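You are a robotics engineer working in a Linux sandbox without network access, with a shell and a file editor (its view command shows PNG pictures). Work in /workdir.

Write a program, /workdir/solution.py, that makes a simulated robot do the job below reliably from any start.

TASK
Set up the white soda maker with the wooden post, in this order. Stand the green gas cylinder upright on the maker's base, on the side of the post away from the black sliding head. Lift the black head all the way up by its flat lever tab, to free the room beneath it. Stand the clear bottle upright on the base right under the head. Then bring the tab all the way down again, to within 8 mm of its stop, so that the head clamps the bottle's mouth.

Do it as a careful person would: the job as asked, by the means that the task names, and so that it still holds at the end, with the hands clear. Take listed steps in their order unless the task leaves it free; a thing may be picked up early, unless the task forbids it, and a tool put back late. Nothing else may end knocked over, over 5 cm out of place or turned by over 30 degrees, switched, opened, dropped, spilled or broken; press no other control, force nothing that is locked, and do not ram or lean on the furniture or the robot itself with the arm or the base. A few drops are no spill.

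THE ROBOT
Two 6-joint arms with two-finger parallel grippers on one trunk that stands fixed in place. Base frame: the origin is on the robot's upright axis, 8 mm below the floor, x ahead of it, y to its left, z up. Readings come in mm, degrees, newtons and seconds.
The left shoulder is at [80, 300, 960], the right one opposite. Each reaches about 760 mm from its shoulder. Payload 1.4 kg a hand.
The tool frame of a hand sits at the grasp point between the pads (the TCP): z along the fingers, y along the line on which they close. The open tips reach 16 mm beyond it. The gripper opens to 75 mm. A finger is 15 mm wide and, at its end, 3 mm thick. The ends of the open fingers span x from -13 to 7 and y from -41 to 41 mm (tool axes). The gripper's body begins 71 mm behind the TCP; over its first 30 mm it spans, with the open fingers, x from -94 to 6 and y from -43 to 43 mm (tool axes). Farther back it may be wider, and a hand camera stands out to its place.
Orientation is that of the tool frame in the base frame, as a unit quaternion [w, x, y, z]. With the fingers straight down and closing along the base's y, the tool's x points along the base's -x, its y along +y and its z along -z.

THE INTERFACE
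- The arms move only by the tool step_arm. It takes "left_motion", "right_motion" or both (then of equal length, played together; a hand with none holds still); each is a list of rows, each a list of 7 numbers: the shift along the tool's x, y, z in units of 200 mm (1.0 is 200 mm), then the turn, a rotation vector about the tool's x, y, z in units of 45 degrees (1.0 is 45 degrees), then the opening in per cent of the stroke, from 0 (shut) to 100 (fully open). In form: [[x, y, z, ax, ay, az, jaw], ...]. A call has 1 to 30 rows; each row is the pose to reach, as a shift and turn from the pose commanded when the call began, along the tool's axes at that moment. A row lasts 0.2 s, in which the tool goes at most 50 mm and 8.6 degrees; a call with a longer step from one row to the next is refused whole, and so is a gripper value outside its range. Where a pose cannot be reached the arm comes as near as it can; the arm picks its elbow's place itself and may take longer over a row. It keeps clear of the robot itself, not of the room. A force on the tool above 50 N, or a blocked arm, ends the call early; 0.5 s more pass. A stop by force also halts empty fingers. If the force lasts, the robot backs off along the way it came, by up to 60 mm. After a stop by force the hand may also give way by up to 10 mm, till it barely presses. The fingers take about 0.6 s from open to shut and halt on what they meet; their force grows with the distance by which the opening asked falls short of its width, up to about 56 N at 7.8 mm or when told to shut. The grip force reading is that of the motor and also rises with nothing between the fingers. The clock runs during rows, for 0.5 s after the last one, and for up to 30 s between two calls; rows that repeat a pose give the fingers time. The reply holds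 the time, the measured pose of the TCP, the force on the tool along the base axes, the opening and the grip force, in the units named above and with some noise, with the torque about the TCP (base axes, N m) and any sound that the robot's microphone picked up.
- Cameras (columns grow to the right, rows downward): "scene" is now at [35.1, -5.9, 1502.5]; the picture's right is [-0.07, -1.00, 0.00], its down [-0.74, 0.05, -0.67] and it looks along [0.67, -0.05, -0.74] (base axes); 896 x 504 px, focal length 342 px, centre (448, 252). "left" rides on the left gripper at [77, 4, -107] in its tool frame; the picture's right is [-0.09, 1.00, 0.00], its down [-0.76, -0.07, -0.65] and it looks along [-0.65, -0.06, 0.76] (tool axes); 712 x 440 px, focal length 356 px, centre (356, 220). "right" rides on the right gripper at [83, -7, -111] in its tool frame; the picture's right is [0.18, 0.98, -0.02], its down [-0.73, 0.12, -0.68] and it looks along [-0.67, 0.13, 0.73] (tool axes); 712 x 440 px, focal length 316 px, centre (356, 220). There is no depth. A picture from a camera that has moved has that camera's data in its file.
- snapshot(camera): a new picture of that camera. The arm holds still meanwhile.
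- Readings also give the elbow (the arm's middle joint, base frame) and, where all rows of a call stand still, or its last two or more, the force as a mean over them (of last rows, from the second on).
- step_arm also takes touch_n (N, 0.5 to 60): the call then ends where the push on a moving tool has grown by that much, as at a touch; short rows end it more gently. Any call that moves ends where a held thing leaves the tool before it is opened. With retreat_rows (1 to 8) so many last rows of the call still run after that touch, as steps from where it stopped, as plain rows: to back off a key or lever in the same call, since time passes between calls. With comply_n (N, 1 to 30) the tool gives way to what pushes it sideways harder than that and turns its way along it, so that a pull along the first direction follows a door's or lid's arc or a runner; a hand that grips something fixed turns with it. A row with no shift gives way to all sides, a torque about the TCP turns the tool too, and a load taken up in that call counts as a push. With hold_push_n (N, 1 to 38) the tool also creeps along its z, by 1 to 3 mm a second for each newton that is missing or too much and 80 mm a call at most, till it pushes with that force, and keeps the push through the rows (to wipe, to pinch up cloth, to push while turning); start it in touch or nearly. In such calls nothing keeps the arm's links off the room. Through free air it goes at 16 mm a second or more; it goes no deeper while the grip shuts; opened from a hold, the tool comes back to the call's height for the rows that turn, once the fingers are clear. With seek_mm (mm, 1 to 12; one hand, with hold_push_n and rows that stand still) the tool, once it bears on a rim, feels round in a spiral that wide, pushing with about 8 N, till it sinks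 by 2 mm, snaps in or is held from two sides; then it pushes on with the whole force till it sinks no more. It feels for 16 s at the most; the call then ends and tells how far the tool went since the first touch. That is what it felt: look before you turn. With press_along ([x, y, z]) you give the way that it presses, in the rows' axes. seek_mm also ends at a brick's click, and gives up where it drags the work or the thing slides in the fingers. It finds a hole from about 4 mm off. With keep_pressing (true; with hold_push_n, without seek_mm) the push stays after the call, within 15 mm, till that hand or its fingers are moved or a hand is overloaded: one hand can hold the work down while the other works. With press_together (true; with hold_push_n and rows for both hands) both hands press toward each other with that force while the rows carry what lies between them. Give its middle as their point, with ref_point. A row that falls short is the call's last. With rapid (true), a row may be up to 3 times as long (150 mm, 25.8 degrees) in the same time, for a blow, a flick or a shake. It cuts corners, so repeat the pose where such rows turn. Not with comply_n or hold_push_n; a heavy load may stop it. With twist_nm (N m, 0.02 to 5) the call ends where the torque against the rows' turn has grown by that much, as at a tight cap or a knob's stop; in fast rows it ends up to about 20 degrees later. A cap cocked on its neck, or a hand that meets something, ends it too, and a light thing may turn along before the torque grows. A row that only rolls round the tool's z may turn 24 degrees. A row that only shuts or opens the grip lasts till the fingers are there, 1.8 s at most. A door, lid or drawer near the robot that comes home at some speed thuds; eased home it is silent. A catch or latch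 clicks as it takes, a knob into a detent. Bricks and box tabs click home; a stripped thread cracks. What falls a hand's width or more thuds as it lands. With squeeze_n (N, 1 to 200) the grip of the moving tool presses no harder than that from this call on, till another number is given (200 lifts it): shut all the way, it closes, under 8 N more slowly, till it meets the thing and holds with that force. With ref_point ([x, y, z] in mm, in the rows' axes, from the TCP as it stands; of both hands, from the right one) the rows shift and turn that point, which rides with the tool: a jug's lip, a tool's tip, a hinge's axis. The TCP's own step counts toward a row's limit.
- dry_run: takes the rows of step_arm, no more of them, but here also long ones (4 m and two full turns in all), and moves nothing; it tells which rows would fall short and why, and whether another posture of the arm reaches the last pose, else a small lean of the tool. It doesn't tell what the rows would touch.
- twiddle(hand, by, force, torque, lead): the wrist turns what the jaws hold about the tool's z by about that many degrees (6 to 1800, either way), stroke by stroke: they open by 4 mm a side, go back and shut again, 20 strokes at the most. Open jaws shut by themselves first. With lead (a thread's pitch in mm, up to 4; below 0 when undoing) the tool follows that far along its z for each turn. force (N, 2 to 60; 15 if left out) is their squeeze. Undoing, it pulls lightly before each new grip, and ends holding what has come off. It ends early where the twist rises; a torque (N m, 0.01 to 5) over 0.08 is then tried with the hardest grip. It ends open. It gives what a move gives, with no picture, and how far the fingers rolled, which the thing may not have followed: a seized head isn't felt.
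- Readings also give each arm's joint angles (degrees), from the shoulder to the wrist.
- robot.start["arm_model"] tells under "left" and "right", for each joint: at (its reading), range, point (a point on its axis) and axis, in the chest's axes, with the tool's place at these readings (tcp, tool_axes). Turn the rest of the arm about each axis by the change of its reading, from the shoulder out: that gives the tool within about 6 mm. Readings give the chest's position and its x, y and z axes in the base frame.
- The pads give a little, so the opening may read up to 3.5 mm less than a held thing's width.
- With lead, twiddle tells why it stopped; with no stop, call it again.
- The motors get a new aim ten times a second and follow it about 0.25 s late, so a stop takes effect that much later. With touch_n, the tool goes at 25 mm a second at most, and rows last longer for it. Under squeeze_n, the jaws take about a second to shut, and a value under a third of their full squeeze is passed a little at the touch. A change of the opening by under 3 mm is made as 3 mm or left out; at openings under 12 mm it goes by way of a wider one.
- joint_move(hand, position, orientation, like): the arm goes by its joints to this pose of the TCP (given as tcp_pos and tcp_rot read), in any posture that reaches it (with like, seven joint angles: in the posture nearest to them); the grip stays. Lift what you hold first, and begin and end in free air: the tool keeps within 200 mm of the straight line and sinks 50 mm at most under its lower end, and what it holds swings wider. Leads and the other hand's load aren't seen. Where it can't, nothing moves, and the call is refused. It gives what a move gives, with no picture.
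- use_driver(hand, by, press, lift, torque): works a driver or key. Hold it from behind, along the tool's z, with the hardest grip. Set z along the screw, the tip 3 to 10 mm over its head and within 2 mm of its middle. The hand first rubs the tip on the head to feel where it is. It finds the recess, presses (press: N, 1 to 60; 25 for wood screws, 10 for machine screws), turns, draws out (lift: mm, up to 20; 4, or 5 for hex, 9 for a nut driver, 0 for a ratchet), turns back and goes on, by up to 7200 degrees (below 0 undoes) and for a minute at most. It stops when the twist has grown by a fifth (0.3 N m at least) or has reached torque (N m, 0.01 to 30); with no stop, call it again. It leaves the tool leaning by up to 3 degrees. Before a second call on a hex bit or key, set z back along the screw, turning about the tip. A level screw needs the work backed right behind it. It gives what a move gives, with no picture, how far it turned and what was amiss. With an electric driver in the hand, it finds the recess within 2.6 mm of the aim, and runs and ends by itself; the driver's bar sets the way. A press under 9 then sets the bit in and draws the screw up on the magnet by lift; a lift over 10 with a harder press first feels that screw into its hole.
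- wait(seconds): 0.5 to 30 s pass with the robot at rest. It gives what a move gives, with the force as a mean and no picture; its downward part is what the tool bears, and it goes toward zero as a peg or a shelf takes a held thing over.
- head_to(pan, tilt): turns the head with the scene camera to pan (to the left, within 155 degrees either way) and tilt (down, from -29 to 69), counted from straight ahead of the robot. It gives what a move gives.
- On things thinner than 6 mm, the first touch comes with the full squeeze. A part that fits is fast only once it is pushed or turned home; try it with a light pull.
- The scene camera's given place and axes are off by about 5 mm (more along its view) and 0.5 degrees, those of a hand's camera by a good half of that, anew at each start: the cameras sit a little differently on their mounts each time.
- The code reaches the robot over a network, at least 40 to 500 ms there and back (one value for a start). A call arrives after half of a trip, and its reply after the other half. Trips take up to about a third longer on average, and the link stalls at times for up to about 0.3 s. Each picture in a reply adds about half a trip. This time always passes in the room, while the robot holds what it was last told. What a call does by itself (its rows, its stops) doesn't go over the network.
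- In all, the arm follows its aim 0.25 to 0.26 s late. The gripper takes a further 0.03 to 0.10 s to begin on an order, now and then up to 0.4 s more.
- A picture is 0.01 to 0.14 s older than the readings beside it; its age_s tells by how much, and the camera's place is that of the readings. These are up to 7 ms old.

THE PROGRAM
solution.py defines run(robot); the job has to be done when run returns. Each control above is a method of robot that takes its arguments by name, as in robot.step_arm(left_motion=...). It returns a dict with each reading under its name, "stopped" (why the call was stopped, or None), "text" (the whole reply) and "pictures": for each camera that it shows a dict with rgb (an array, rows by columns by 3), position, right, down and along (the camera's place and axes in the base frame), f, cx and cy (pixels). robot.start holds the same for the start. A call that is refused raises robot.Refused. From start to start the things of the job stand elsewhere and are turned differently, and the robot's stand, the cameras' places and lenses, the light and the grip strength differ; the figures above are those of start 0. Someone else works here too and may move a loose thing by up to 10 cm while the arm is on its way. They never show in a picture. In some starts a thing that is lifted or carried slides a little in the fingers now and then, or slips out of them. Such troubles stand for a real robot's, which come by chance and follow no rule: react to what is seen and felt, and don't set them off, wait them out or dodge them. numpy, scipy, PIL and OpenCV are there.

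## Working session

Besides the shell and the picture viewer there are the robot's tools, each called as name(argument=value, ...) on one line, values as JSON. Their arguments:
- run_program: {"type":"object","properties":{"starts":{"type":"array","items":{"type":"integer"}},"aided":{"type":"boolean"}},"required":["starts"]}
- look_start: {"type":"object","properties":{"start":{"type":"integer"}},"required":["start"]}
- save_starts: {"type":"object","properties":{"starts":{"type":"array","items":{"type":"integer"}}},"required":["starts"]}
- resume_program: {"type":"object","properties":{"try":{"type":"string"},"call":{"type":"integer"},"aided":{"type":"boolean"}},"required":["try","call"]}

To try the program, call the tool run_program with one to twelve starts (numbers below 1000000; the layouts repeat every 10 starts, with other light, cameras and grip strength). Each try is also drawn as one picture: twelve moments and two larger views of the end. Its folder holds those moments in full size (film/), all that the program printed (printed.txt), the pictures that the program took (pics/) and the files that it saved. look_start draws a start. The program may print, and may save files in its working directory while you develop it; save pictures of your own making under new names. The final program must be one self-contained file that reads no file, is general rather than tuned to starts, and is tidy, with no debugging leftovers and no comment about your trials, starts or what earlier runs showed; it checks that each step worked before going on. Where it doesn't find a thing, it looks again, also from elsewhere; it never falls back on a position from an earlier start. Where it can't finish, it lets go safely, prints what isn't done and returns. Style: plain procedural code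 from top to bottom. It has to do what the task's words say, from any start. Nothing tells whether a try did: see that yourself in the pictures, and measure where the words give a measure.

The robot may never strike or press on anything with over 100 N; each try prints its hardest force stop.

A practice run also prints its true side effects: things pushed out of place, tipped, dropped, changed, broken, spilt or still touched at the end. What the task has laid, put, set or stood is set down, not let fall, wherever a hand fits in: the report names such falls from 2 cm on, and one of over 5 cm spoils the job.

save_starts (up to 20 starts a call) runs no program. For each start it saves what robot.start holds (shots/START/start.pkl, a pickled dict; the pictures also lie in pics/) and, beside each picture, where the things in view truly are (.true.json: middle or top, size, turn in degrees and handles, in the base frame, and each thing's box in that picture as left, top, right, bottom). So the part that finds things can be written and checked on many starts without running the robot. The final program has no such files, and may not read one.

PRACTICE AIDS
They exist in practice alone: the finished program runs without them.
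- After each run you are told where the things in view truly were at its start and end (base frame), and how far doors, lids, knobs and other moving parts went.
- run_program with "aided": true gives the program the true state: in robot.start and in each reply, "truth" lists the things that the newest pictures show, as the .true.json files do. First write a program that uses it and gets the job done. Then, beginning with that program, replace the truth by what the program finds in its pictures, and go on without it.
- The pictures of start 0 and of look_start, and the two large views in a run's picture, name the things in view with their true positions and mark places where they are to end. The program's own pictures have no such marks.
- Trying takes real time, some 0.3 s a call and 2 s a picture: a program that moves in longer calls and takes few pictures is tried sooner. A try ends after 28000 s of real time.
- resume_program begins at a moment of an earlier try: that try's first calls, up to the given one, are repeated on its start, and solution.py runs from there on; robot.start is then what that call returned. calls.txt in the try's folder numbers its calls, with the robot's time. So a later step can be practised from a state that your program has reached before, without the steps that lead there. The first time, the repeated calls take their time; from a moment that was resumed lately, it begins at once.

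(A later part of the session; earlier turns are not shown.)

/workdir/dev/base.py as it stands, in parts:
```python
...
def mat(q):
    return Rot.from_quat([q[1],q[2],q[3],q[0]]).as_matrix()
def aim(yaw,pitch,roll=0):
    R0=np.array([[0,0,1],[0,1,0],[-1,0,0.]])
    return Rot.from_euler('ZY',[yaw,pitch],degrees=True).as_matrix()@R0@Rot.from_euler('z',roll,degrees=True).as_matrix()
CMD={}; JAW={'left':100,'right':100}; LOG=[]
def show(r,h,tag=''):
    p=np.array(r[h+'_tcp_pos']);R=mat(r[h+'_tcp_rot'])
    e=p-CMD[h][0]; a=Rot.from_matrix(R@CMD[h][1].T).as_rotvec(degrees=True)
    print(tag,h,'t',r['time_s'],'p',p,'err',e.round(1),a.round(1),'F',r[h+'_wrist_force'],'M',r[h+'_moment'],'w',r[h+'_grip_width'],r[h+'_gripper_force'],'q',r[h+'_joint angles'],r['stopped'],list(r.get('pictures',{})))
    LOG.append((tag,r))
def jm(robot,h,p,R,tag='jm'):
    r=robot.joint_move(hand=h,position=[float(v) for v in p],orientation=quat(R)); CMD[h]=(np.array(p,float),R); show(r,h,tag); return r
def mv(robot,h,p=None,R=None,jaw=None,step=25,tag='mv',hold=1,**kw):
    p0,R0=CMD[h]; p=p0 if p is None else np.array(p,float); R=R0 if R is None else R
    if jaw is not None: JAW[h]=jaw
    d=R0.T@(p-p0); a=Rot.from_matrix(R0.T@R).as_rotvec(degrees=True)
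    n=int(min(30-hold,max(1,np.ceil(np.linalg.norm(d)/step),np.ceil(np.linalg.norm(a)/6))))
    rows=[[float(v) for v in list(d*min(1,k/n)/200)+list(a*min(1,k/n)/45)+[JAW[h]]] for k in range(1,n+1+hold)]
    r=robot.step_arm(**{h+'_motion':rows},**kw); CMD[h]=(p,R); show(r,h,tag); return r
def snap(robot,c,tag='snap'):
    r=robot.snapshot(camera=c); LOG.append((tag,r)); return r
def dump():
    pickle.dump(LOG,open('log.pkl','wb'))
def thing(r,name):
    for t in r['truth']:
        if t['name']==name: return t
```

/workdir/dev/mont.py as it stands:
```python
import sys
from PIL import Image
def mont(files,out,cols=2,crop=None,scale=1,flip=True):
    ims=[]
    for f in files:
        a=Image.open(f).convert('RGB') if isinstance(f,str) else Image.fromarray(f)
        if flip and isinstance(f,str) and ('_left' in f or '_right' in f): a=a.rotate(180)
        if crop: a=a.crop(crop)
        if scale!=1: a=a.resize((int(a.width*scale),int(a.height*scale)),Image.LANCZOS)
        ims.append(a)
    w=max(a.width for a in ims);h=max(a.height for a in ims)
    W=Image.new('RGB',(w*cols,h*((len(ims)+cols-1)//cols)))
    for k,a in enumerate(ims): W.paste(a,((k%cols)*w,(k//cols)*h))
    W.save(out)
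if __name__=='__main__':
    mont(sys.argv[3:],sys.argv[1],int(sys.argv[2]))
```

View /workdir/viz/a.png

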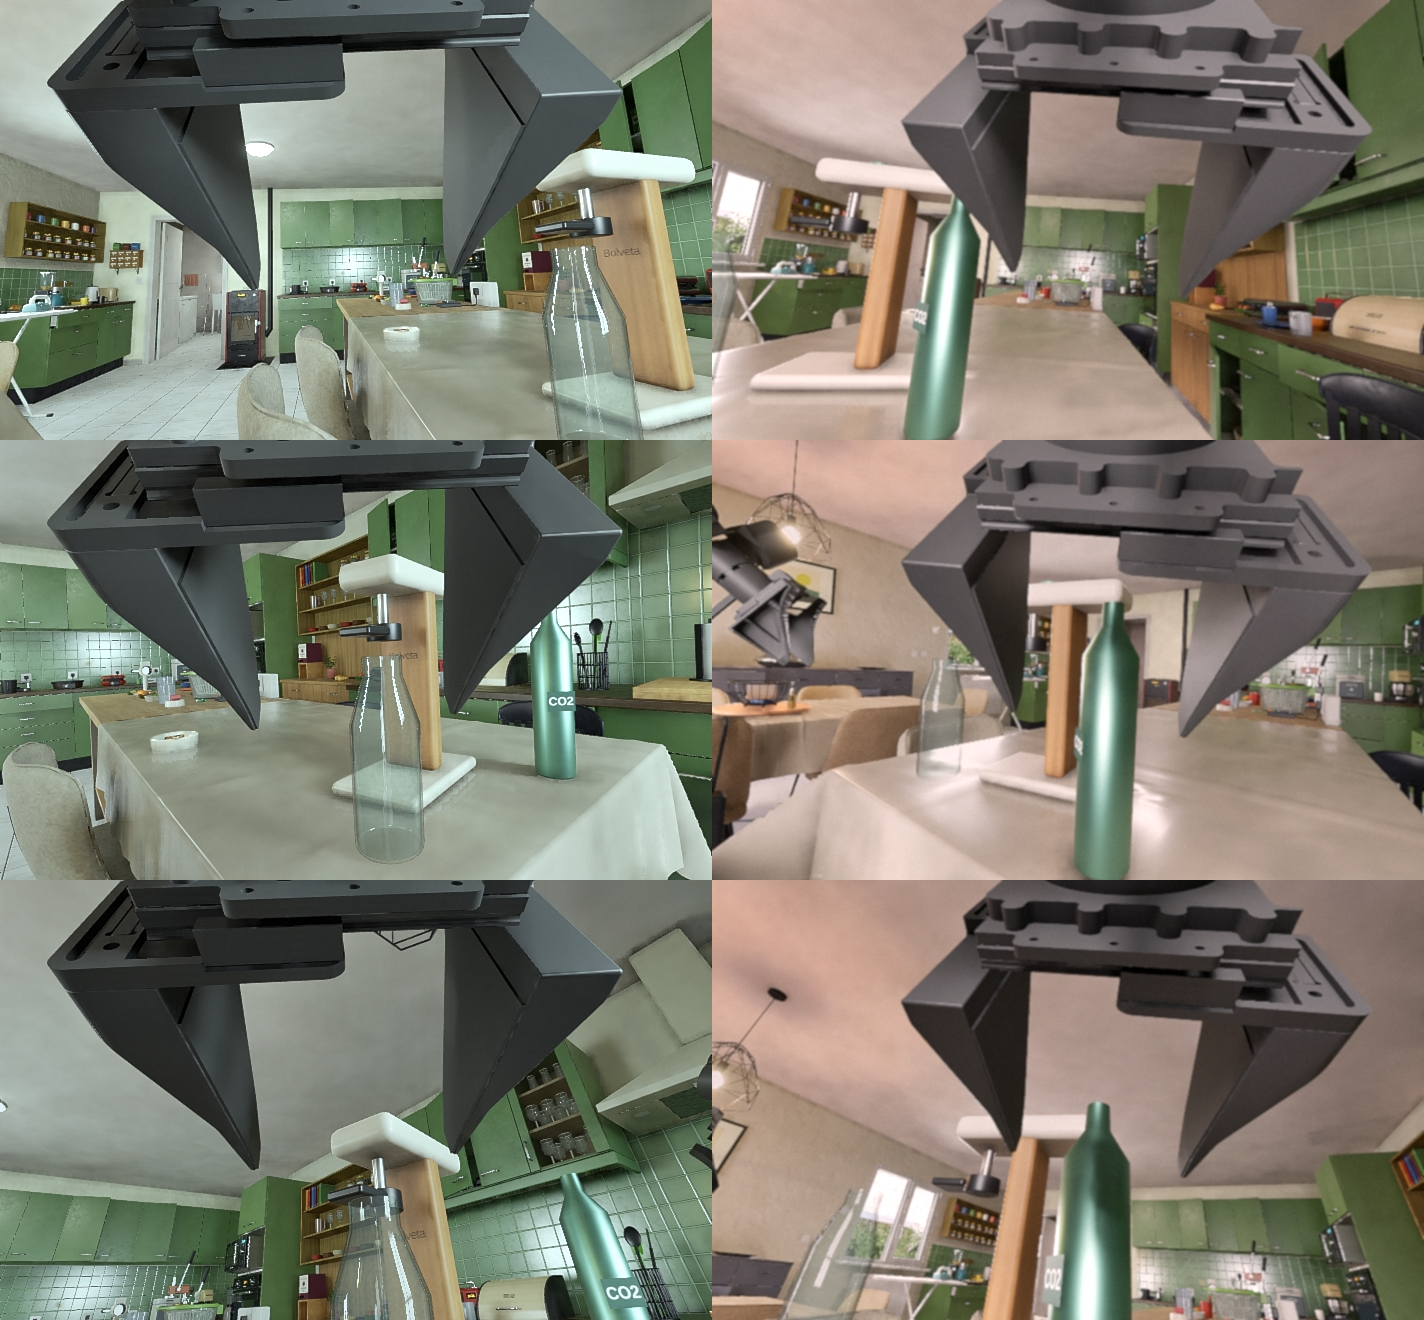

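View /workdir/viz/b.png

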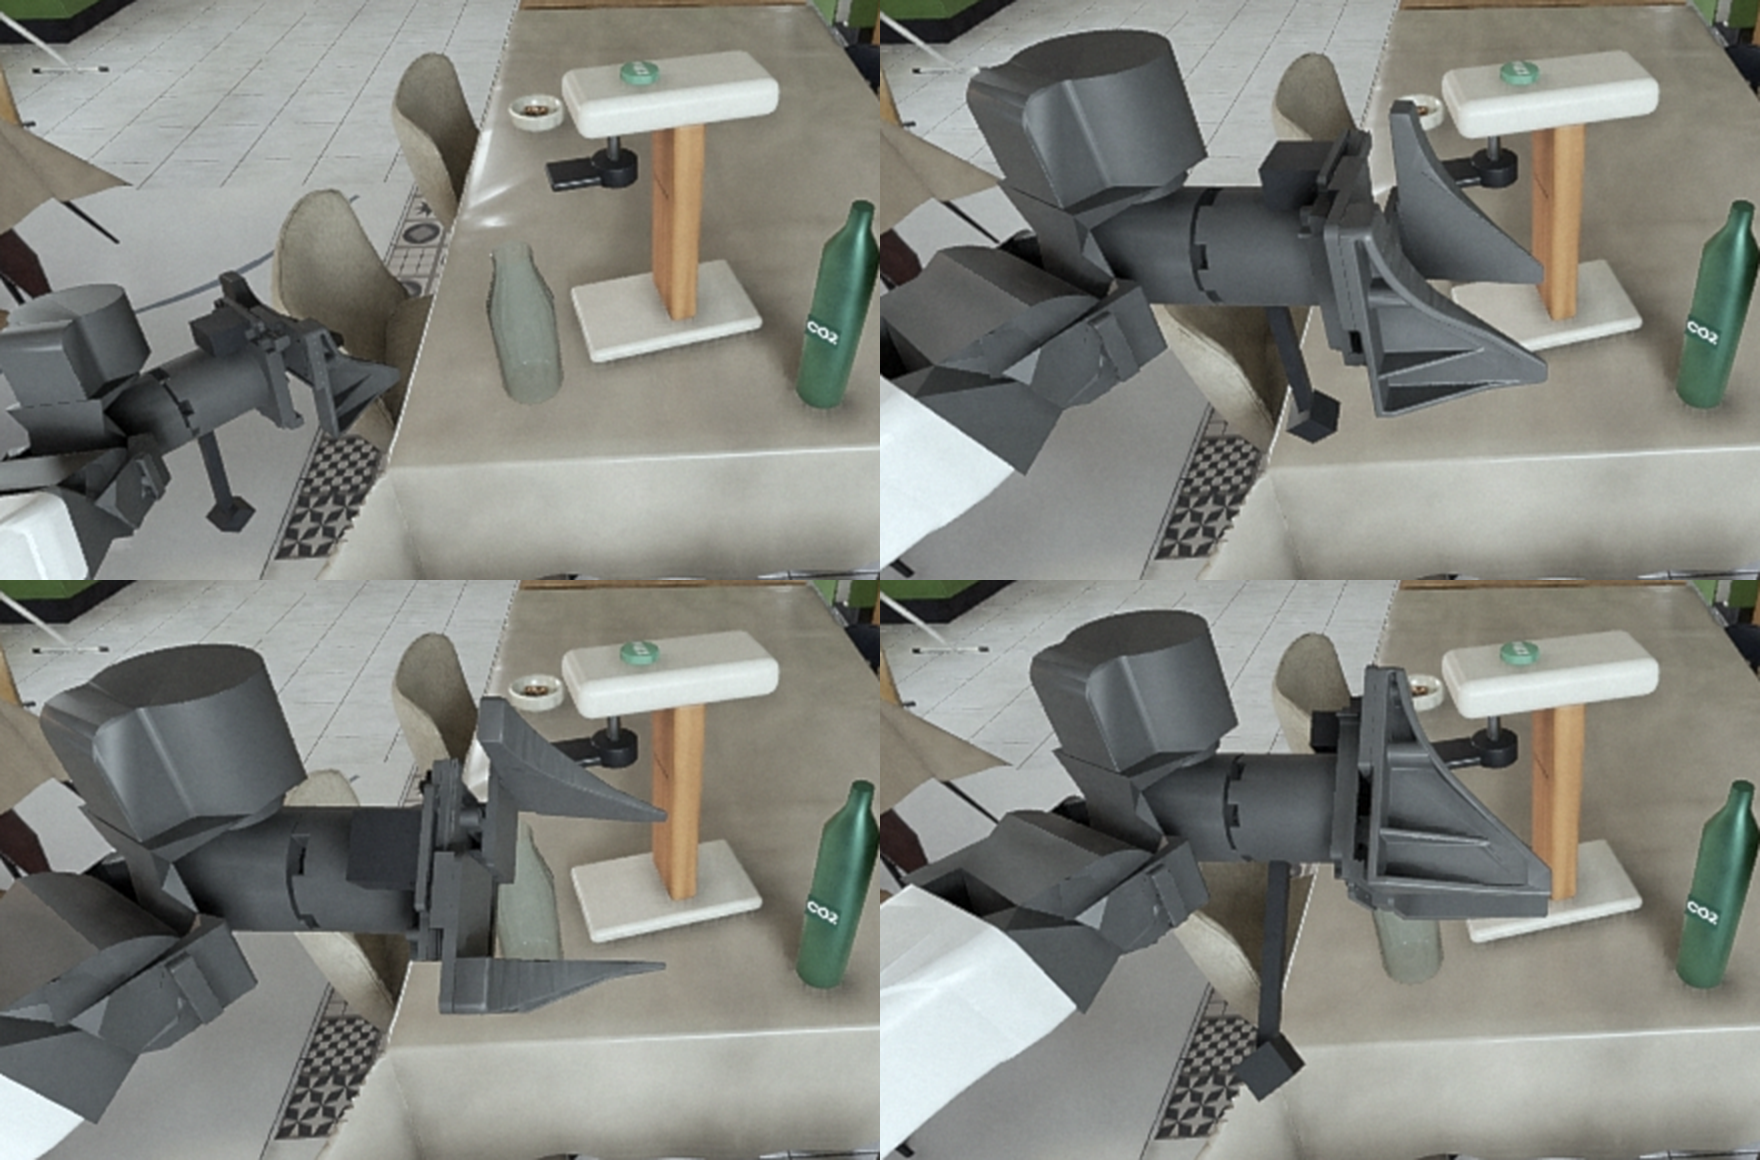

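save_starts(starts=[120,121,122,123,124,125,126,127,128,129,54320,54321,54322,54323,54324,54325,54326,54327,54328,54329])

```text
shots/120: start.pkl, pics/000_scene.true.json, pics/000_right.true.json, pics/000_left.true.json
shots/121: start.pkl, pics/000_scene.true.json, pics/000_right.true.json, pics/000_left.true.json
shots/122: start.pkl, pics/000_scene.true.json, pics/000_right.true.json, pics/000_left.true.json
shots/123: start.pkl, pics/000_scene.true.json, pics/000_right.true.json, pics/000_left.true.json
shots/124: start.pkl, pics/000_scene.true.json, pics/000_right.true.json, pics/000_left.true.json
shots/125: start.pkl, pics/000_scene.true.json, pics/000_right.true.json, pics/000_left.true.json
shots/126: start.pkl, pics/000_scene.true.json, pics/000_right.true.json, pics/000_left.true.json
shots/127: start.pkl, pics/000_scene.true.json, pics/000_right.true.json, pics/000_left.true.json
shots/128: start.pkl, pics/000_scene.true.json, pics/000_right.true.json, pics/000_left.true.json
shots/129: start.pkl, pics/000_scene.true.json, pics/000_right.true.json, pics/000_left.true.json
shots/54320: start.pkl, pics/000_scene.true.json, pics/000_right.true.json, pics/000_left.true.json
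shots/54321: start.pkl, pics/000_scene.true.json, pics/000_right.true.json, pics/000_left.true.json
shots/54322: start.pkl, pics/000_scene.true.json, pics/000_right.true.json, pics/000_left.true.json
shots/54323: start.pkl, pics/000_scene.true.json, pics/000_right.true.json, pics/000_left.true.json
shots/54324: start.pkl, pics/000_scene.true.json, pics/000_right.true.json, pics/000_left.true.json
shots/54325: start.pkl, pics/000_scene.true.json, pics/000_right.true.json, pics/000_left.true.json
shots/54326: start.pkl, pics/000_scene.true.json, pics/000_right.true.json, pics/000_left.true.json
shots/54327: start.pkl, pics/000_scene.true.json, pics/000_right.true.json, pics/000_left.true.json
shots/54328: start.pkl, pics/000_scene.true.json, pics/000_right.true.json, pics/000_left.true.json
shots/54329: start.pkl, pics/000_scene.true.json, pics/000_right.true.json, pics/000_left.true.json
```

```bash
cd /workdir; python3 - <<'EOF'
import json,glob,collections,numpy as np
S=collections.defaultdict(set)
for d in glob.glob('shots/*'):
    n=int(d.split('/')[1])
    for f in glob.glob(d+'/pics/*.true.json'):
        for t in json.load(open(f))['things']:
            S[n%10].add((t['name'],tuple(t.get('centre',t.get('top'))),tuple(t.get('size',[t.get('now')]))))
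for k in sorted(S):
    print(k,[s for s in sorted(S[k]) if 'maker' not in s[0]], len([s for s in S[k] if 'head' in s[0]]))
EOF
cat > dev/fitdims.py <<'EOF'
import numpy as np, cv2, json, glob, pickle, sys
from scipy.spatial import ConvexHull
from scipy.spatial.transform import Rotation as Rot
from scipy import ndimage as ndi
from PIL import Image
def cam_of(p):
    R=np.array([p['right'],p['down'],p['along']],float); U,_,V=np.linalg.svd(R)
    return dict(C=np.array(p['position'],float),R=U@V,f=p['f'],c=np.array([p['cx'],p['cy']])-.5,rgb=np.asarray(p['rgb']))
def proj(cam,P):
    q=(P-cam['C'])@cam['R'].T
    return q[...,:2]/q[...,2:]*cam['f']+cam['c']
def sph(n=6):
    a=np.linspace(0,np.pi/2,n); o=[]
    for e in a:
        for z in (a if e<1.57 else a[:1]): o.append([np.cos(e)*np.cos(z),np.cos(e)*np.sin(z),np.sin(e)])
    return np.array(o)
SG=np.array([[a,b,c] for a in(-1,1) for b in(-1,1) for c in(-1,1)])
def rbox(x0,x1,y0,y1,z0,z1,r):
    c=np.array([x0+x1,y0+y1,z0+z1])/2; h=np.array([x1-x0,y1-y0,z1-z0])/2
    return (c+SG[:,None]*((h-r)+r*sph()[None])).reshape(-1,3)
A=np.linspace(0,2*np.pi,48,endpoint=False)
def rev(x,y,*rz):
    return np.vstack([np.c_[x+r*np.cos(A),y+r*np.sin(A),np.full(48,z)] for r,z in rz])
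D0=dict(bx=70,by=115,bz=20,br=6,tx=48,ty0=-105,ty1=92,tz0=295,tz1=335,tr=12,px=50,py0=-30,py1=0,pr=5,hy=60,hr=24,hz0=222,hz1=246,ax=22,ay1=138,az0=230,az1=238,ar=2.5,rr=6,ky=30,kr=18,kz0=336,kz1=344,
 cr=29,cz1=213,cz2=243,cn=11,cz3=265,or_=35,oz1=135,oz2=186,on=18,oz3=200)
def parts(d):
    g=type('o',(),d)
    return [('m',rbox(-g.bx,g.bx,-g.by,g.by,0,g.bz,g.br)),('m',rbox(-g.tx,g.tx,g.ty0,g.ty1,g.tz0,g.tz1,g.tr)),('m',rbox(-g.px,g.px,g.py0,g.py1,5,310,g.pr)),
     ('m',rev(0,g.hy,(g.hr,g.hz0),(g.hr,g.hz1))),('m',rbox(-g.ax,g.ax,76,g.ay1,g.az0,g.az1,g.ar)),('m',rev(0,g.hy,(g.rr,240),(g.rr,300))),('m',rev(0,g.ky,(g.kr,g.kz0),(g.kr,g.kz1))),
     ('c',rev(0,0,(g.cr,0),(g.cr,g.cz1),(g.cn,g.cz2))),('c',rev(0,0,(g.cn,g.cz2-5),(g.cn,g.cz3))),
     ('o',rev(0,0,(g.or_,0),(g.or_,g.oz1),(g.on,g.oz2))),('o',rev(0,0,(g.on,g.oz2-5),(g.on,g.oz3)))]
def world(d,poses):
    return [(k,P@poses[k][0].T+poses[k][1]) for k,P in parts(d)]
def contour(cam,W,step=3):
    eq=[ConvexHull(P).equations for k,P in W]; out=[]
    for i,(k,P) in enumerate(W):
        if ((P-cam['C'])@cam['R'][2]).min()<20: continue
        q=proj(cam,P); h=ConvexHull(q).vertices; a=h;b=np.roll(h,-1)
        L=np.linalg.norm(q[b]-q[a],axis=1); cs=np.r_[0,np.cumsum(L)]; s=np.arange(0,cs[-1],step); j=np.searchsorted(cs,s,'right')-1; t=(s-cs[j])/L[j]
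        X=P[a[j]]*(1-t[:,None])+P[b[j]]*t[:,None]; T=(q[b[j]]-q[a[j]])/L[j,None]; N=np.c_[T[:,1],-T[:,0]]
        ok=np.ones(len(X),bool)
        for m,e in enumerate(eq):
            if m==i: continue
            o=e[:,:3]@cam['C']+e[:,3]-1.0; dd=(X-cam['C'])@e[:,:3].T; tt=-o/np.where(abs(dd)<1e-9,1e-9,dd)
            t0=np.where(dd<0,tt,-9).max(1); t1=np.where(dd>=0,tt,9).min(1)
            ok&=~((t0<t1)&((t0<1)|(k!='m' and W[m][0]==k)|({i,m}=={3,4})|({i,m}=={3,5})))
        u=proj(cam,X); H,Wd=cam['rgb'].shape[:2]; ok&=(u[:,0]>4)&(u[:,0]<Wd-5)&(u[:,1]>4)&(u[:,1]<H-5)
        out.append((i,a[j][ok],b[j][ok],t[ok],N[ok]))
    return out
def pts(W,ct): return np.vstack([W[i][1][a]*(1-t[:,None])+W[i][1][b]*t[:,None] for i,a,b,t,N in ct])
def edges(cam,u,N,sig):
    if 'g' not in cam: cam['g']=cv2.GaussianBlur(cam['rgb'].astype(np.float32),(0,0),.6)
    s=np.arange(-3*sig-1,3*sig+1.01,.25); T=np.c_[-N[:,1],N[:,0]]; v=0
    for k in(-1,0,1):
        m=(u[:,None]+s[None,:,None]*N[:,None]+k*T[:,None]).astype(np.float32); v=v+cv2.remap(cam['g'],m[...,0],m[...,1],cv2.INTER_CUBIC,borderMode=cv2.BORDER_REPLICATE)/3
    g=np.linalg.norm(v[:,4:]-v[:,:-4],axis=2); s=s[2:-2]; g=ndi.gaussian_filter1d(g,1,axis=1)
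    pk=np.zeros_like(g,bool); pk[:,1:-1]=(g[:,1:-1]>=g[:,2:])&(g[:,1:-1]>g[:,:-2])
    sc=pk*g/(g+15)*np.exp(-s**2/2/sig**2); j=sc.argmax(1).clip(1,len(s)-2); r=np.arange(len(u))
    a,b,c=g[r,j-1],g[r,j],g[r,j+1]
    return s[j]+.25*np.clip(.5*(a-c)/(a-2*b+c-1e-6),-1,1),(b/(b+15))**2*pk[r,j]
def moved(cam,x,piv):
    R=Rot.from_rotvec(x[3:],degrees=True).as_matrix(); c=dict(cam); c['C']=piv+R@(cam['C']-piv)+x[:3]; c['R']=cam['R']@R.T; return c
def poses_of(things):
    T={t['name']:t for t in things}; s=T['soda maker bottle stand']; b=T['soda maker gas cylinder bay']
    R=Rot.from_euler('z',s['yaw']+180,degrees=True).as_matrix(); c=(np.array(s['top'])*7+np.array(b['top'])*6)/13-[0,0,20]
    f=lambda n:(np.eye(3),np.array(T[n]['centre'][:2]+[c[2]]))
    return dict(m=(R,c),c=f('gas cylinder'),o=f('soda bottle'))
def draw(cam,W,k=2):
    im=cv2.resize(cam['rgb'],None,fx=k,fy=k,interpolation=cv2.INTER_CUBIC)
    for u in proj(cam,pts(W,contour(cam,W))): cv2.circle(im,tuple(int(v) for v in ((u+.5)*k-.5)*16),14,(255,0,255),-1,cv2.LINE_AA,4)
    return im
def coarse(cam,W,piv):
    g=cv2.GaussianBlur(cam['rgb'].astype(np.float32),(0,0),1.2); gx=cv2.Sobel(g,-1,1,0)/8; gy=cv2.Sobel(g,-1,0,1)/8
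    M=[]
    for a in np.arange(12)*np.pi/12:
        n=np.linalg.norm(gx*np.cos(a)+gy*np.sin(a),axis=2); t=np.linalg.norm(-gx*np.sin(a)+gy*np.cos(a),axis=2); e=np.maximum(n-2*t,0); M.append(np.pad(cv2.GaussianBlur(cv2.dilate((e/(e+5)).astype(np.float32),np.ones((3,3))),(0,0),1.5),60))
    best=(-1,)
    for roll in np.arange(-7,7.1,1):
        c=moved(cam,np.r_[0,0,0,cam['R'][2]*roll],piv); ct=contour(c,W); u=proj(c,pts(W,ct)).round().astype(int); N=np.vstack([x[4] for x in ct]); b=(np.arctan2(N[:,1],N[:,0])/np.pi*12).round().astype(int)%12
        S=sum(M[k][y+20:y+101,x+20:x+101] for (x,y),k in zip(u,b))/len(u); j=np.unravel_index(S.argmax(),S.shape)
        if S.max()>best[0]: best=(S.max(),roll,np.array([j[1]-40,j[0]-40]),pts(W,ct),proj(c,pts(W,ct)))
    from scipy.optimize import least_squares
    return least_squares(lambda x:np.r_[(proj(moved(cam,x,piv),best[3])-best[4]-best[2]).ravel()/20,x/[5,5,5,4,4,4]],np.zeros(6)).x
def solve(V,d,free,sigs):
    for sig in sigs:
        Hs=np.eye(len(free))*1e-2; gs=np.zeros(len(free)); loc=[]; res=[]
        for v in V:
            W=world(d,v['poses']); c=moved(v['cam'],v['x'],v['piv']); ct=contour(c,W); X=pts(W,ct); N=np.vstack([x[4] for x in ct]); u=proj(c,X)
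            e,w=edges(c,u,N,sig); v['cam']['g']=c['g']; w=w/(1+(e/(.6*sig))**2)**2*v.get('w',1); res.append(np.sqrt((w*e*e).sum()/w.sum()))
            J=np.array([((proj(moved(v['cam'],v['x']+.01*np.eye(6)[k],v['piv']),X)-u)*N).sum(1)/.01 for k in range(6)]).T
            K=np.array([((proj(c,pts(world({**d,k:d[k]+.01},v['poses']),ct))-u)*N).sum(1)/.01 for k in free]).T.reshape(len(u),len(free))
            P=np.diag(1/np.array(v['sd'])**2); Ai=np.linalg.inv(J.T@(w[:,None]*J)+P); B=J.T@(w[:,None]*K); ga=J.T@(w*e)-P@v['x']
            Hs+=K.T@(w[:,None]*K)-B.T@Ai@B; gs+=K.T@(w*e)-B.T@Ai@ga; loc.append((Ai,B,ga))
        dd=np.linalg.solve(Hs,gs) if free else np.zeros(0)
        for k,x in zip(free,dd): d[k]+=x
        for v,(Ai,B,ga) in zip(V,loc): v['x']=v['x']+Ai@(ga-B@dd)
    return res
if __name__=='__main__':
    V=[]; d=dict(D0); PO={}
    for n in range(10): PO[n]=poses_of(json.load(open(f'shots/{n}/pics/000_scene.true.json'))['things'])
    for n in range(20):
        cam=cam_of(pickle.load(open(f'shots/{n}/start.pkl','rb'))['pictures']['scene'])
        V.append(dict(n=n,cam=cam,poses=PO[n%10],piv=cam['C'],sd=[6,6,6,.6,.6,.6],x=np.zeros(6)))
    last=None
    for tag,r in pickle.load(open('runs/002_start0/log.pkl','rb')):
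        if 'left_tcp_pos' in r: last=r
        if tag=='snap':
            for h,p in r['pictures'].items():
                if h!='scene':
                    cam=cam_of(p); piv=np.array(last[h+'_tcp_pos'])
                    V.append(dict(n=h,cam=cam,poses=PO[0],piv=piv,sd=[8,8,8,5,5,5],x=coarse(cam,world(d,PO[0]),piv)))
    solve(V,d,[],[4,4,3,3,2,2])
    res=solve(V,d,[k for k in d if k not in('cz3','oz3')],[2,2,1.5,1.5,1,1,1,1,1])
    print({k:round(float(x),1) for k,x in d.items()})
    for v,r in zip(V,res): print(v['n'],v['x'].round(1),round(r,2))
    sys.path.insert(0,'dev'); from mont import mont
    mont([draw(moved(v['cam'],v['x'],v['piv']),world(d,v['poses']),1)[::-1,::-1] for v in V[20:]],'viz/a.png')
    pickle.dump(d,open('dev/dims.pkl','wb'))
EOF
time python3 dev/fitdims.py
```

```text
0 [('gas cylinder', (581.0, -206.0, 1021.0), (58.0, 58.0, 265.0)), ('soda bottle', (593.0, 137.0, 988.0), (74.0, 71.0, 200.0))] 1
1 [('gas cylinder', (621.0, -129.0, 1022.0), (58.0, 58.0, 265.0)), ('soda bottle', (551.0, 133.0, 990.0), (74.0, 71.0, 200.0))] 1
2 [('can of lager', (792.0, -237.0, 955.0), (66.0, 66.0, 150.0)), ('gas cylinder', (577.0, -262.0, 1013.0), (58.0, 58.0, 265.0)), ('soda bottle', (516.0, 332.0, 980.0), (74.0, 71.0, 200.0))] 1
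3 [('gas cylinder', (704.0, -235.0, 1016.0), (58.0, 58.0, 265.0)), ('lid', (562.0, -164.0, 1005.0), (72.0, 71.0, 17.0)), ('mayonnaise jar', (562.0, -164.0, 947.0), (84.0, 84.0, 126.0)), ('soda bottle', (515.0, 351.0, 984.0), (74.0, 71.0, 200.0))] 1
4 [('gas cylinder', (638.0, -397.0, 1004.0), (58.0, 58.0, 265.0)), ('soda bottle', (595.0, 38.0, 972.0), (74.0, 71.0, 200.0))] 1
5 [('gas cylinder', (680.0, -354.0, 1020.0), (58.0, 58.0, 265.0)), ('lid', (511.0, -428.0, 1089.0), (27.0, 27.0, 11.0)), ('long life milk carton', (511.0, -428.0, 989.0), (90.0, 61.0, 203.0)), ('soda bottle', (647.0, 132.0, 988.0), (74.0, 71.0, 200.0))] 1
6 [('gas cylinder', (638.0, -476.0, 1009.0), (58.0, 58.0, 265.0)), ('soda bottle', (520.0, -21.0, 976.0), (74.0, 71.0, 200.0))] 1
7 [('can of chickpeas', (523.0, -228.0, 941.0), (75.0, 75.0, 110.0)), ('gas cylinder', (676.0, -291.0, 1018.0), (58.0, 58.0, 265.0)), ('soda bottle', (516.0, 8.0, 986.0), (74.0, 71.0, 200.0)), ('tin of sauerkraut', (812.0, 172.0, 945.0), (100.0, 100.0, 118.0))] 1
8 [('gas cylinder', (613.0, -166.0, 1018.0), (58.0, 58.0, 265.0)), ('muscade spice jar', (719.0, 323.0, 932.0), (42.0, 42.0, 92.0)), ('soda bottle', (500.0, 212.0, 986.0), (74.0, 71.0, 200.0)), ('tin of beetroot', (770.0, -254.0, 941.0), (73.0, 73.0, 110.0))] 1
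9 [('gas cylinder', (585.0, -247.0, 1013.0), (58.0, 58.0, 265.0)), ('soda bottle', (645.0, 314.0, 981.0), (74.0, 71.0, 200.0)), ('tin of tomatoes', (742.0, -255.0, 936.0), (73.0, 73.0, 110.0))] 1
{'bx': 70.7, 'by': 115.2, 'bz': 17.7, 'br': 8.8, 'tx': 49.9, 'ty0': -109.8, 'ty1': 97.4, 'tz0': 293.8, 'tz1': 334.3, 'tr': 14.2, 'px': 52.3, 'py0': -30.1, 'py1': 5.3, 'pr': 17.8, 'hy': 60.3, 'hr': 25.4, 'hz0': 221.5, 'hz1': 244.3, 'ax': 20.1, 'ay1': 130.3, 'az0': 232.2, 'az1': 233.6, 'ar': -3.7, 'rr': 7.7, 'ky': 30.2, 'kr': 19.4, 'kz0': 334.9, 'kz1': 342.4, 'cr': 28.8, 'cz1': 208.8, 'cz2': 241.3, 'cn': 10.9, 'cz3': 265.0, 'or_': 35.8, 'oz1': 131.5, 'oz2': 188.4, 'on': 17.9, 'oz3': 200.0}
0 [-3.1 -8.6 -0.4 -0.3  0.3 -0. ] 0.18
1 [-3.2  0.7  0.4 -0.3  0.   0.2] 0.19
2 [-4.7  1.   1.3 -0.  -0.2 -0. ] 0.19
3 [ 1.5  2.5  2.9 -0.1  0.2  0. ] 0.19
4 [-0.7  0.1 -1.   0.2 -0.3 -0.5] 0.21
5 [ 3.4 -1.6 -5.2  0.2  0.1  0.2] 0.19
6 [ 1.5 -1.2 -6.2  0.   0.2  0.7] 0.2
7 [-3.3 -2.3 -2.4 -0.3  0.4  0.1] 0.2
8 [-0.6 -0.3 -4.6 -0.3  0.1  0.1] 0.19
9 [ 8.4  2.4 -6.9 -0.3 -0.1 -0.1] 0.2
10 [-12.2  -2.    3.    0.2  -0.1   0.6] 0.18
11 [-1.7 -4.9  5.7  0.1  0.2 -0.2] 0.19
12 [-3.9  3.1  2.3 -0.1  0.1 -0.1] 0.18
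13 [ 1.8  3.2  0.9  0.1  0.3 -0.3] 0.2
14 [-1.5  1.8 -1.6  0.1 -0.2 -0.1] 0.19
15 [-1.9 -1.6 -3.8 -0.4 -0.1 -0.1] 0.19
16 [-5.8  1.  -1.5  0.5  0.4 -0.3] 0.19
17 [-1.2 -2.2  3.2 -0.  -0.  -0.1] 0.19
18 [-2.7 -4.8  5.6 -0.3 -0.4  0.1] 0.19
19 [ 8.3  5.  -0.5  0.5 -0.4 -0.5] 0.19
left [ 4.   1.5  2.5 -1.4  1.4 -0. ] 0.27
right [ -1.9   7.8 -10.6   4.6   2.6  -1.2] 0.25
left [-2.6  4.4 -5.8 -1.3  1.5  1.4] 0.29
right [-6.4  2.8 -3.9  2.9  4.3 -2.1] 0.31
left [ 4.4  0.5  3.6 -0.1  2.6 -0.1] 0.31
right [  1.    1.6 -10.    3.1   4.7  -0.1] 0.27
real	0m23.194s
user	0m36.440s
sys	0m0.414s
```

View /workdir/viz/a.png

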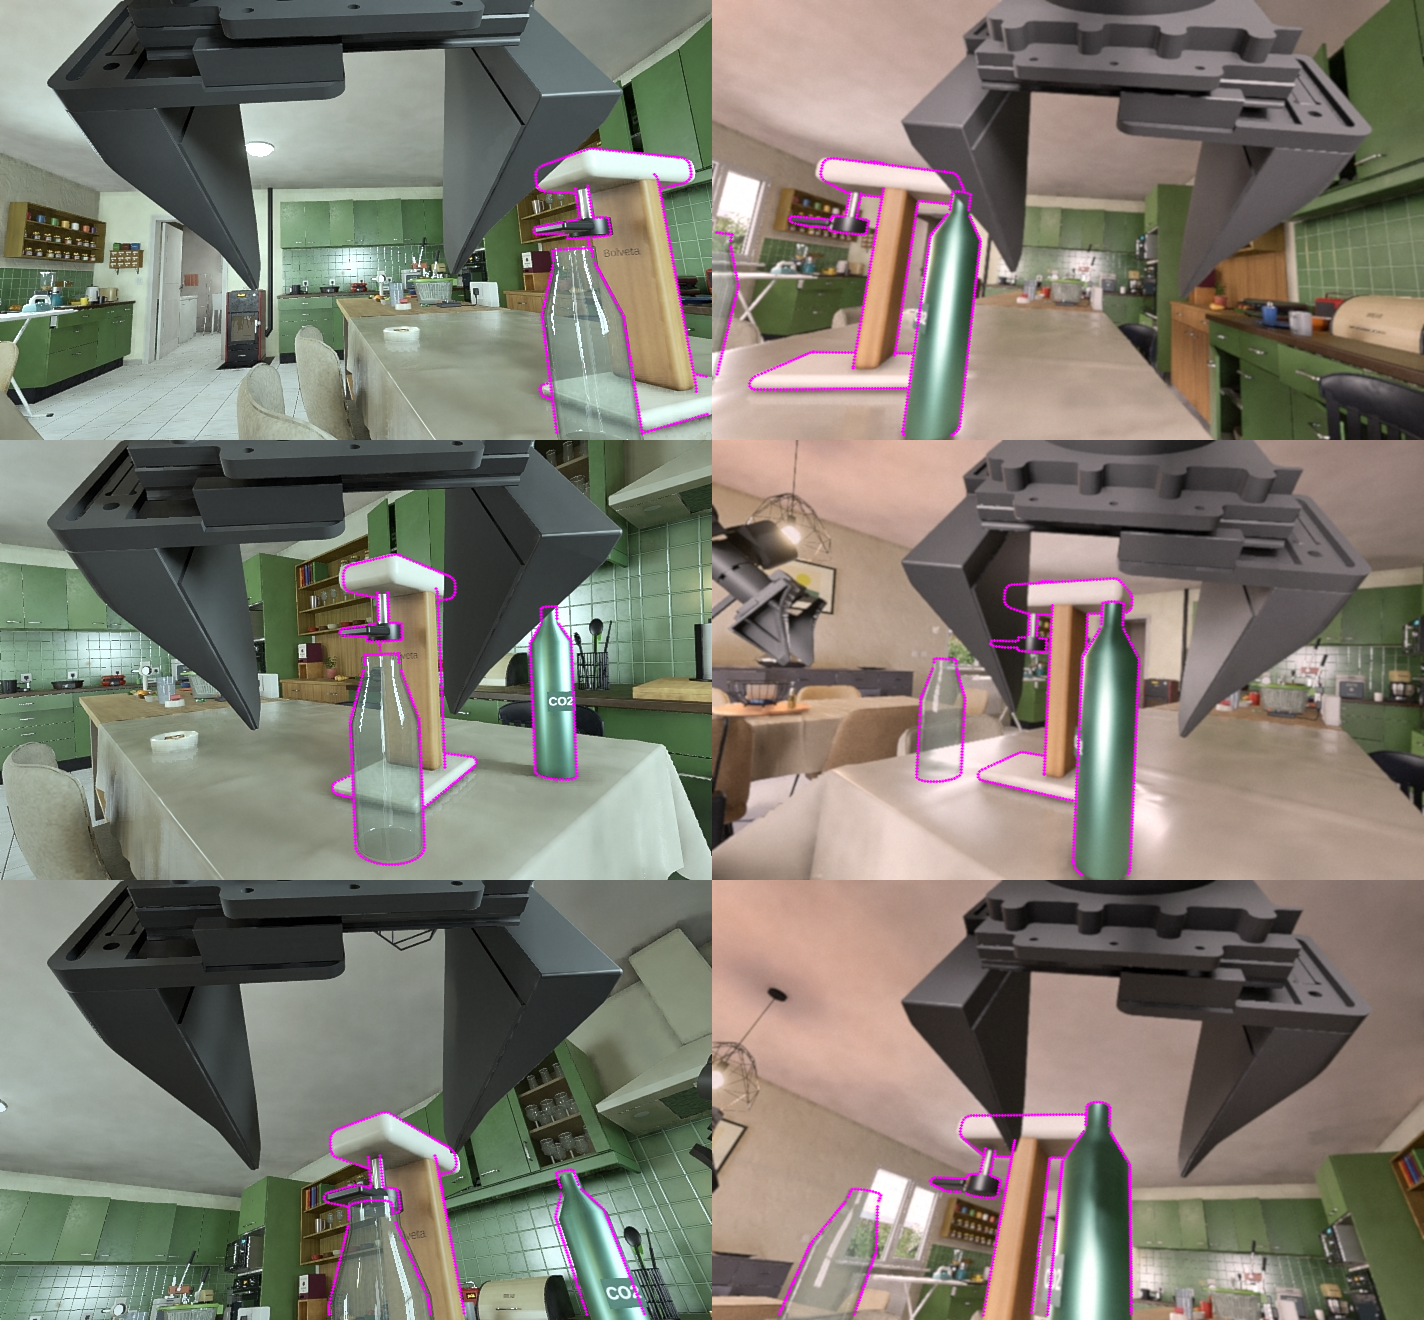

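```bash
cd /workdir; cat > dev/fing.py <<'EOF'
import sys; sys.path.insert(0,'dev')
from fitdims import *
from mont import mont
L=pickle.load(open('runs/002_start0/log.pkl','rb')); S=[]
for tag,r in L:
    if 'left_tcp_pos' in r: last=r
    if tag=='snap' and 'scene' in r['pictures']:
        q=last['left_tcp_rot']; S.append((cam_of(r['pictures']['scene']),np.array(last['left_tcp_pos']),Rot.from_quat(q[1:]+q[:1]).as_matrix()))
def rect(s,ax,val,k=3):
    cam,p,R=s; cam=moved(cam,np.array([-3.1,-8.6,-.4,-.3,.3,0]),cam['C'])
    z,a=np.meshgrid(np.arange(-240,40,1/k),np.arange(-160,110,1/k))
    P=np.stack([a,a*0+val,z] if ax=='y' else [a*0+val,-a,z],-1)
    u=proj(cam,P@R.T+p).astype(np.float32); im=cv2.remap(cam['rgb'],u[...,0],u[...,1],cv2.INTER_CUBIC); im=(255*(im/255)**.7).astype(np.uint8)
    for g in range(-240,120,20):
        cv2.line(im,((g+240)*k,0),((g+240)*k,999),(255,255,0) if g else (255,0,0),1); cv2.line(im,(0,(g+160)*k),(999,(g+160)*k),(255,255,0) if g else (255,0,0),1)
        cv2.putText(im,str(g),((g+240)*k,12),0,.4,(255,0,0)); cv2.putText(im,str(g),(0,(g+160)*k),0,.4,(255,0,0))
    return im
mont([rect(S[3],'y',37.5),rect(S[5],'y',-37.5),rect(S[5],'y',0),rect(S[4],'x',-15)],'viz/a.png')
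EOF
python3 dev/fing.py
```

```text
(no output)
```

View /workdir/viz/a.png

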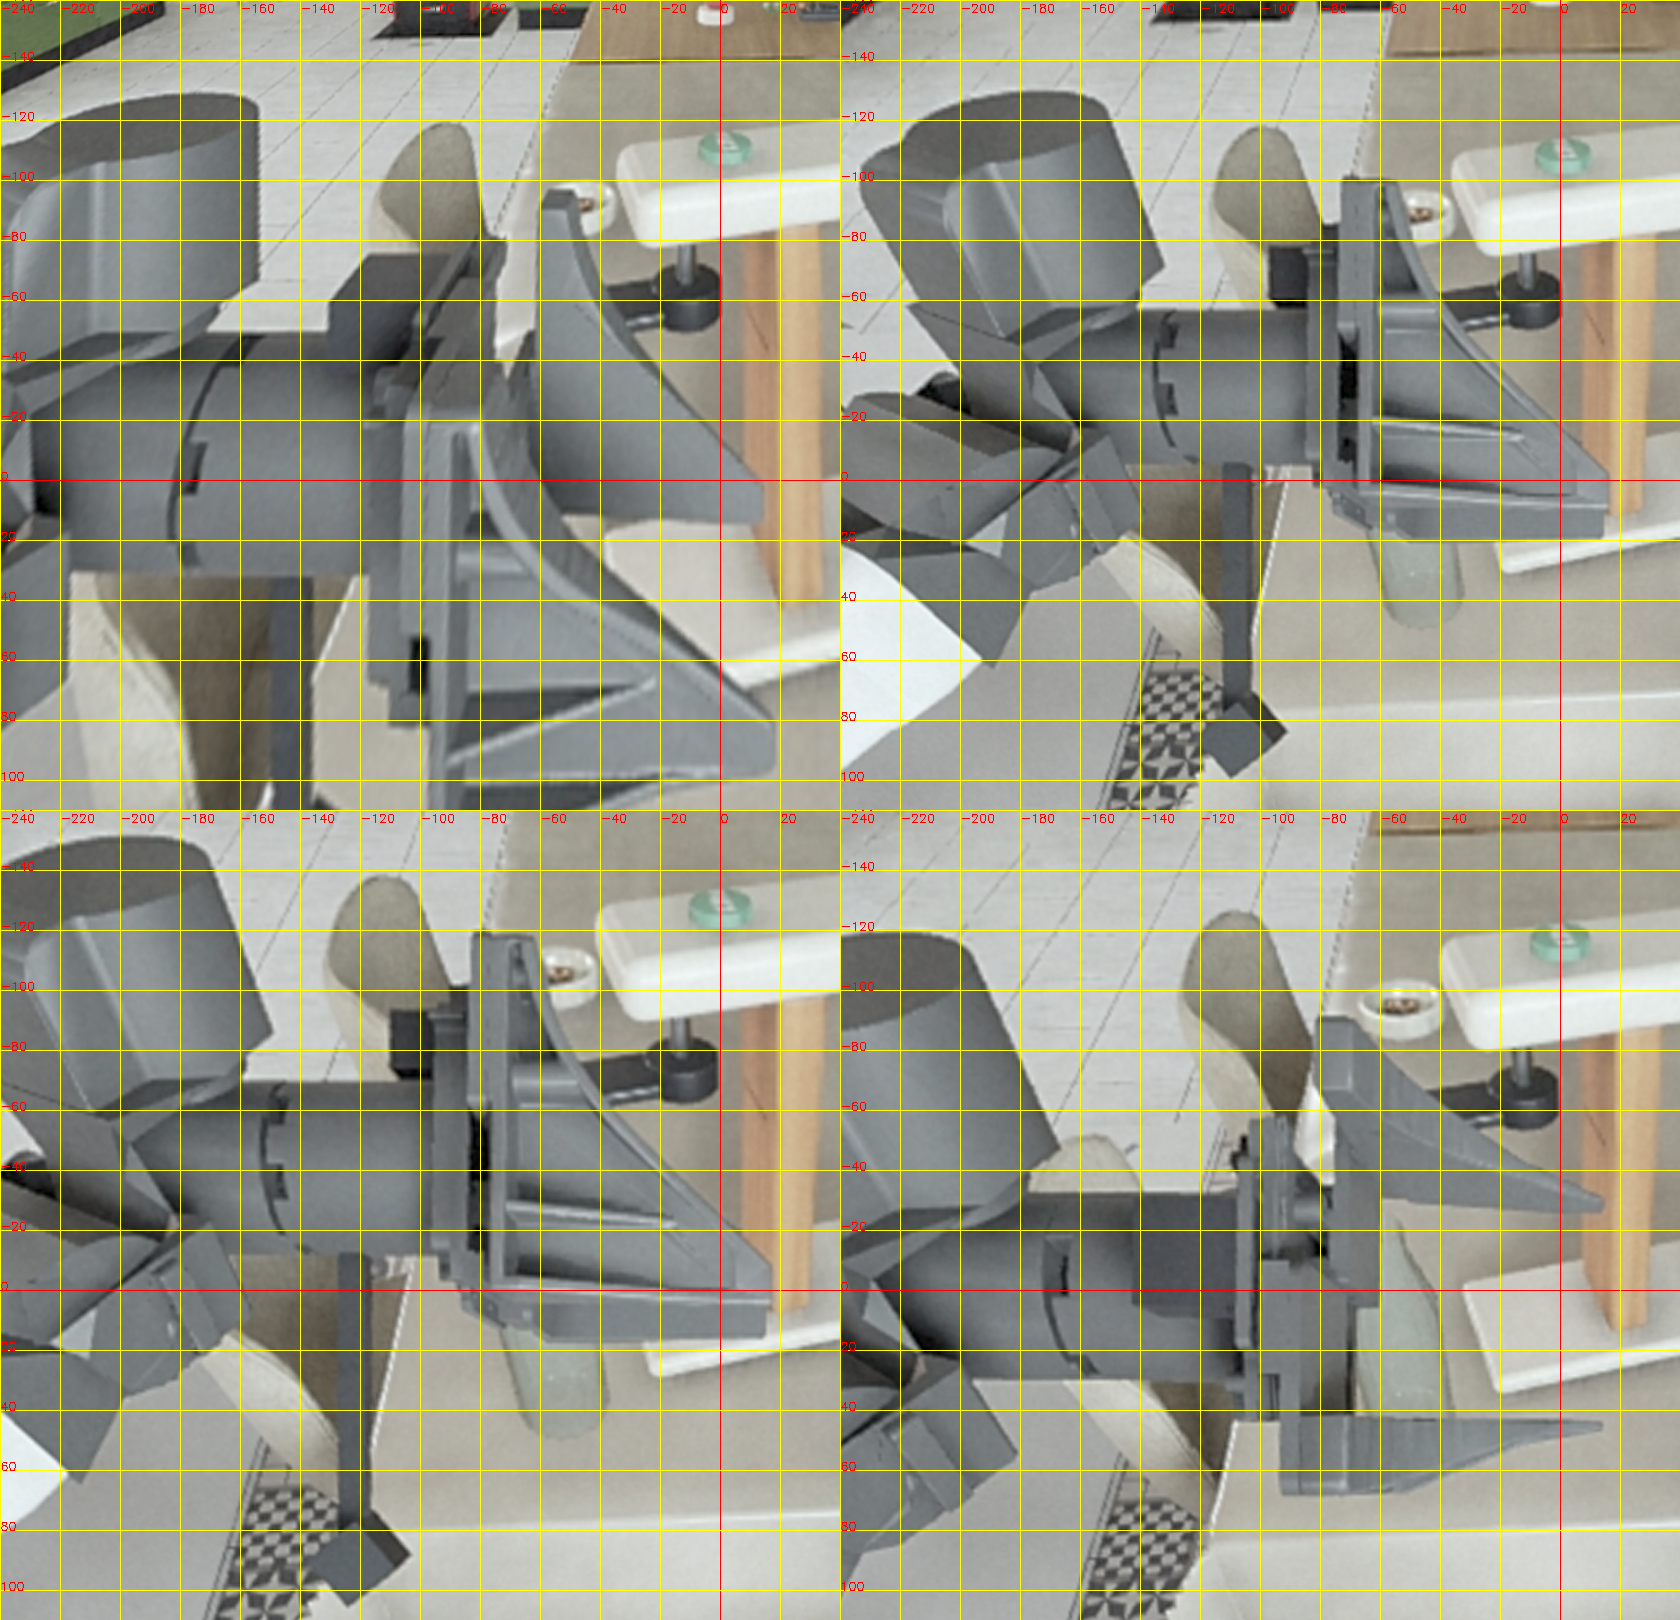

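```bash
cd /workdir; cat > dev/e2.py <<'EOF'
def show(r,h,tag=''): LOG.append((tag,r))
def run(robot):
    LOG.append(('start',robot.start))
    m=np.array(thing(robot.start,'soda maker bottle stand')['top'])
    m[1]-=60
    try:
        for h,s in (('left',1),('right',-1)):
            CMD[h]=(np.array(robot.start[h+'_tcp_pos']),mat(robot.start[h+'_tcp_rot']))
            r=mv(robot,h,[270,CMD[h][0][1],920],aim(0,90))
            r=jm(robot,h,[230,s*520,1020],aim(s*35,55))
        pan=float(np.degrees(np.arctan2(m[1],m[0])))
        for d in (-54,-36,-18,18,36,54,0):
            LOG.append(('head',robot.head_to(pan=pan+d,tilt=38)))
            snap(robot,'scene')
        for h,s in (('left',1),('right',-1)):
            p=np.array([330,s*300+m[1]*.3,1120]); d=m-p
            jm(robot,h,p,aim(np.degrees(np.arctan2(d[1],d[0])),30)); snap(robot,h)
        snap(robot,'scene')
    finally:
        dump()
EOF
cat dev/base.py dev/e2.py > solution.py
```

```text
(no output)
```

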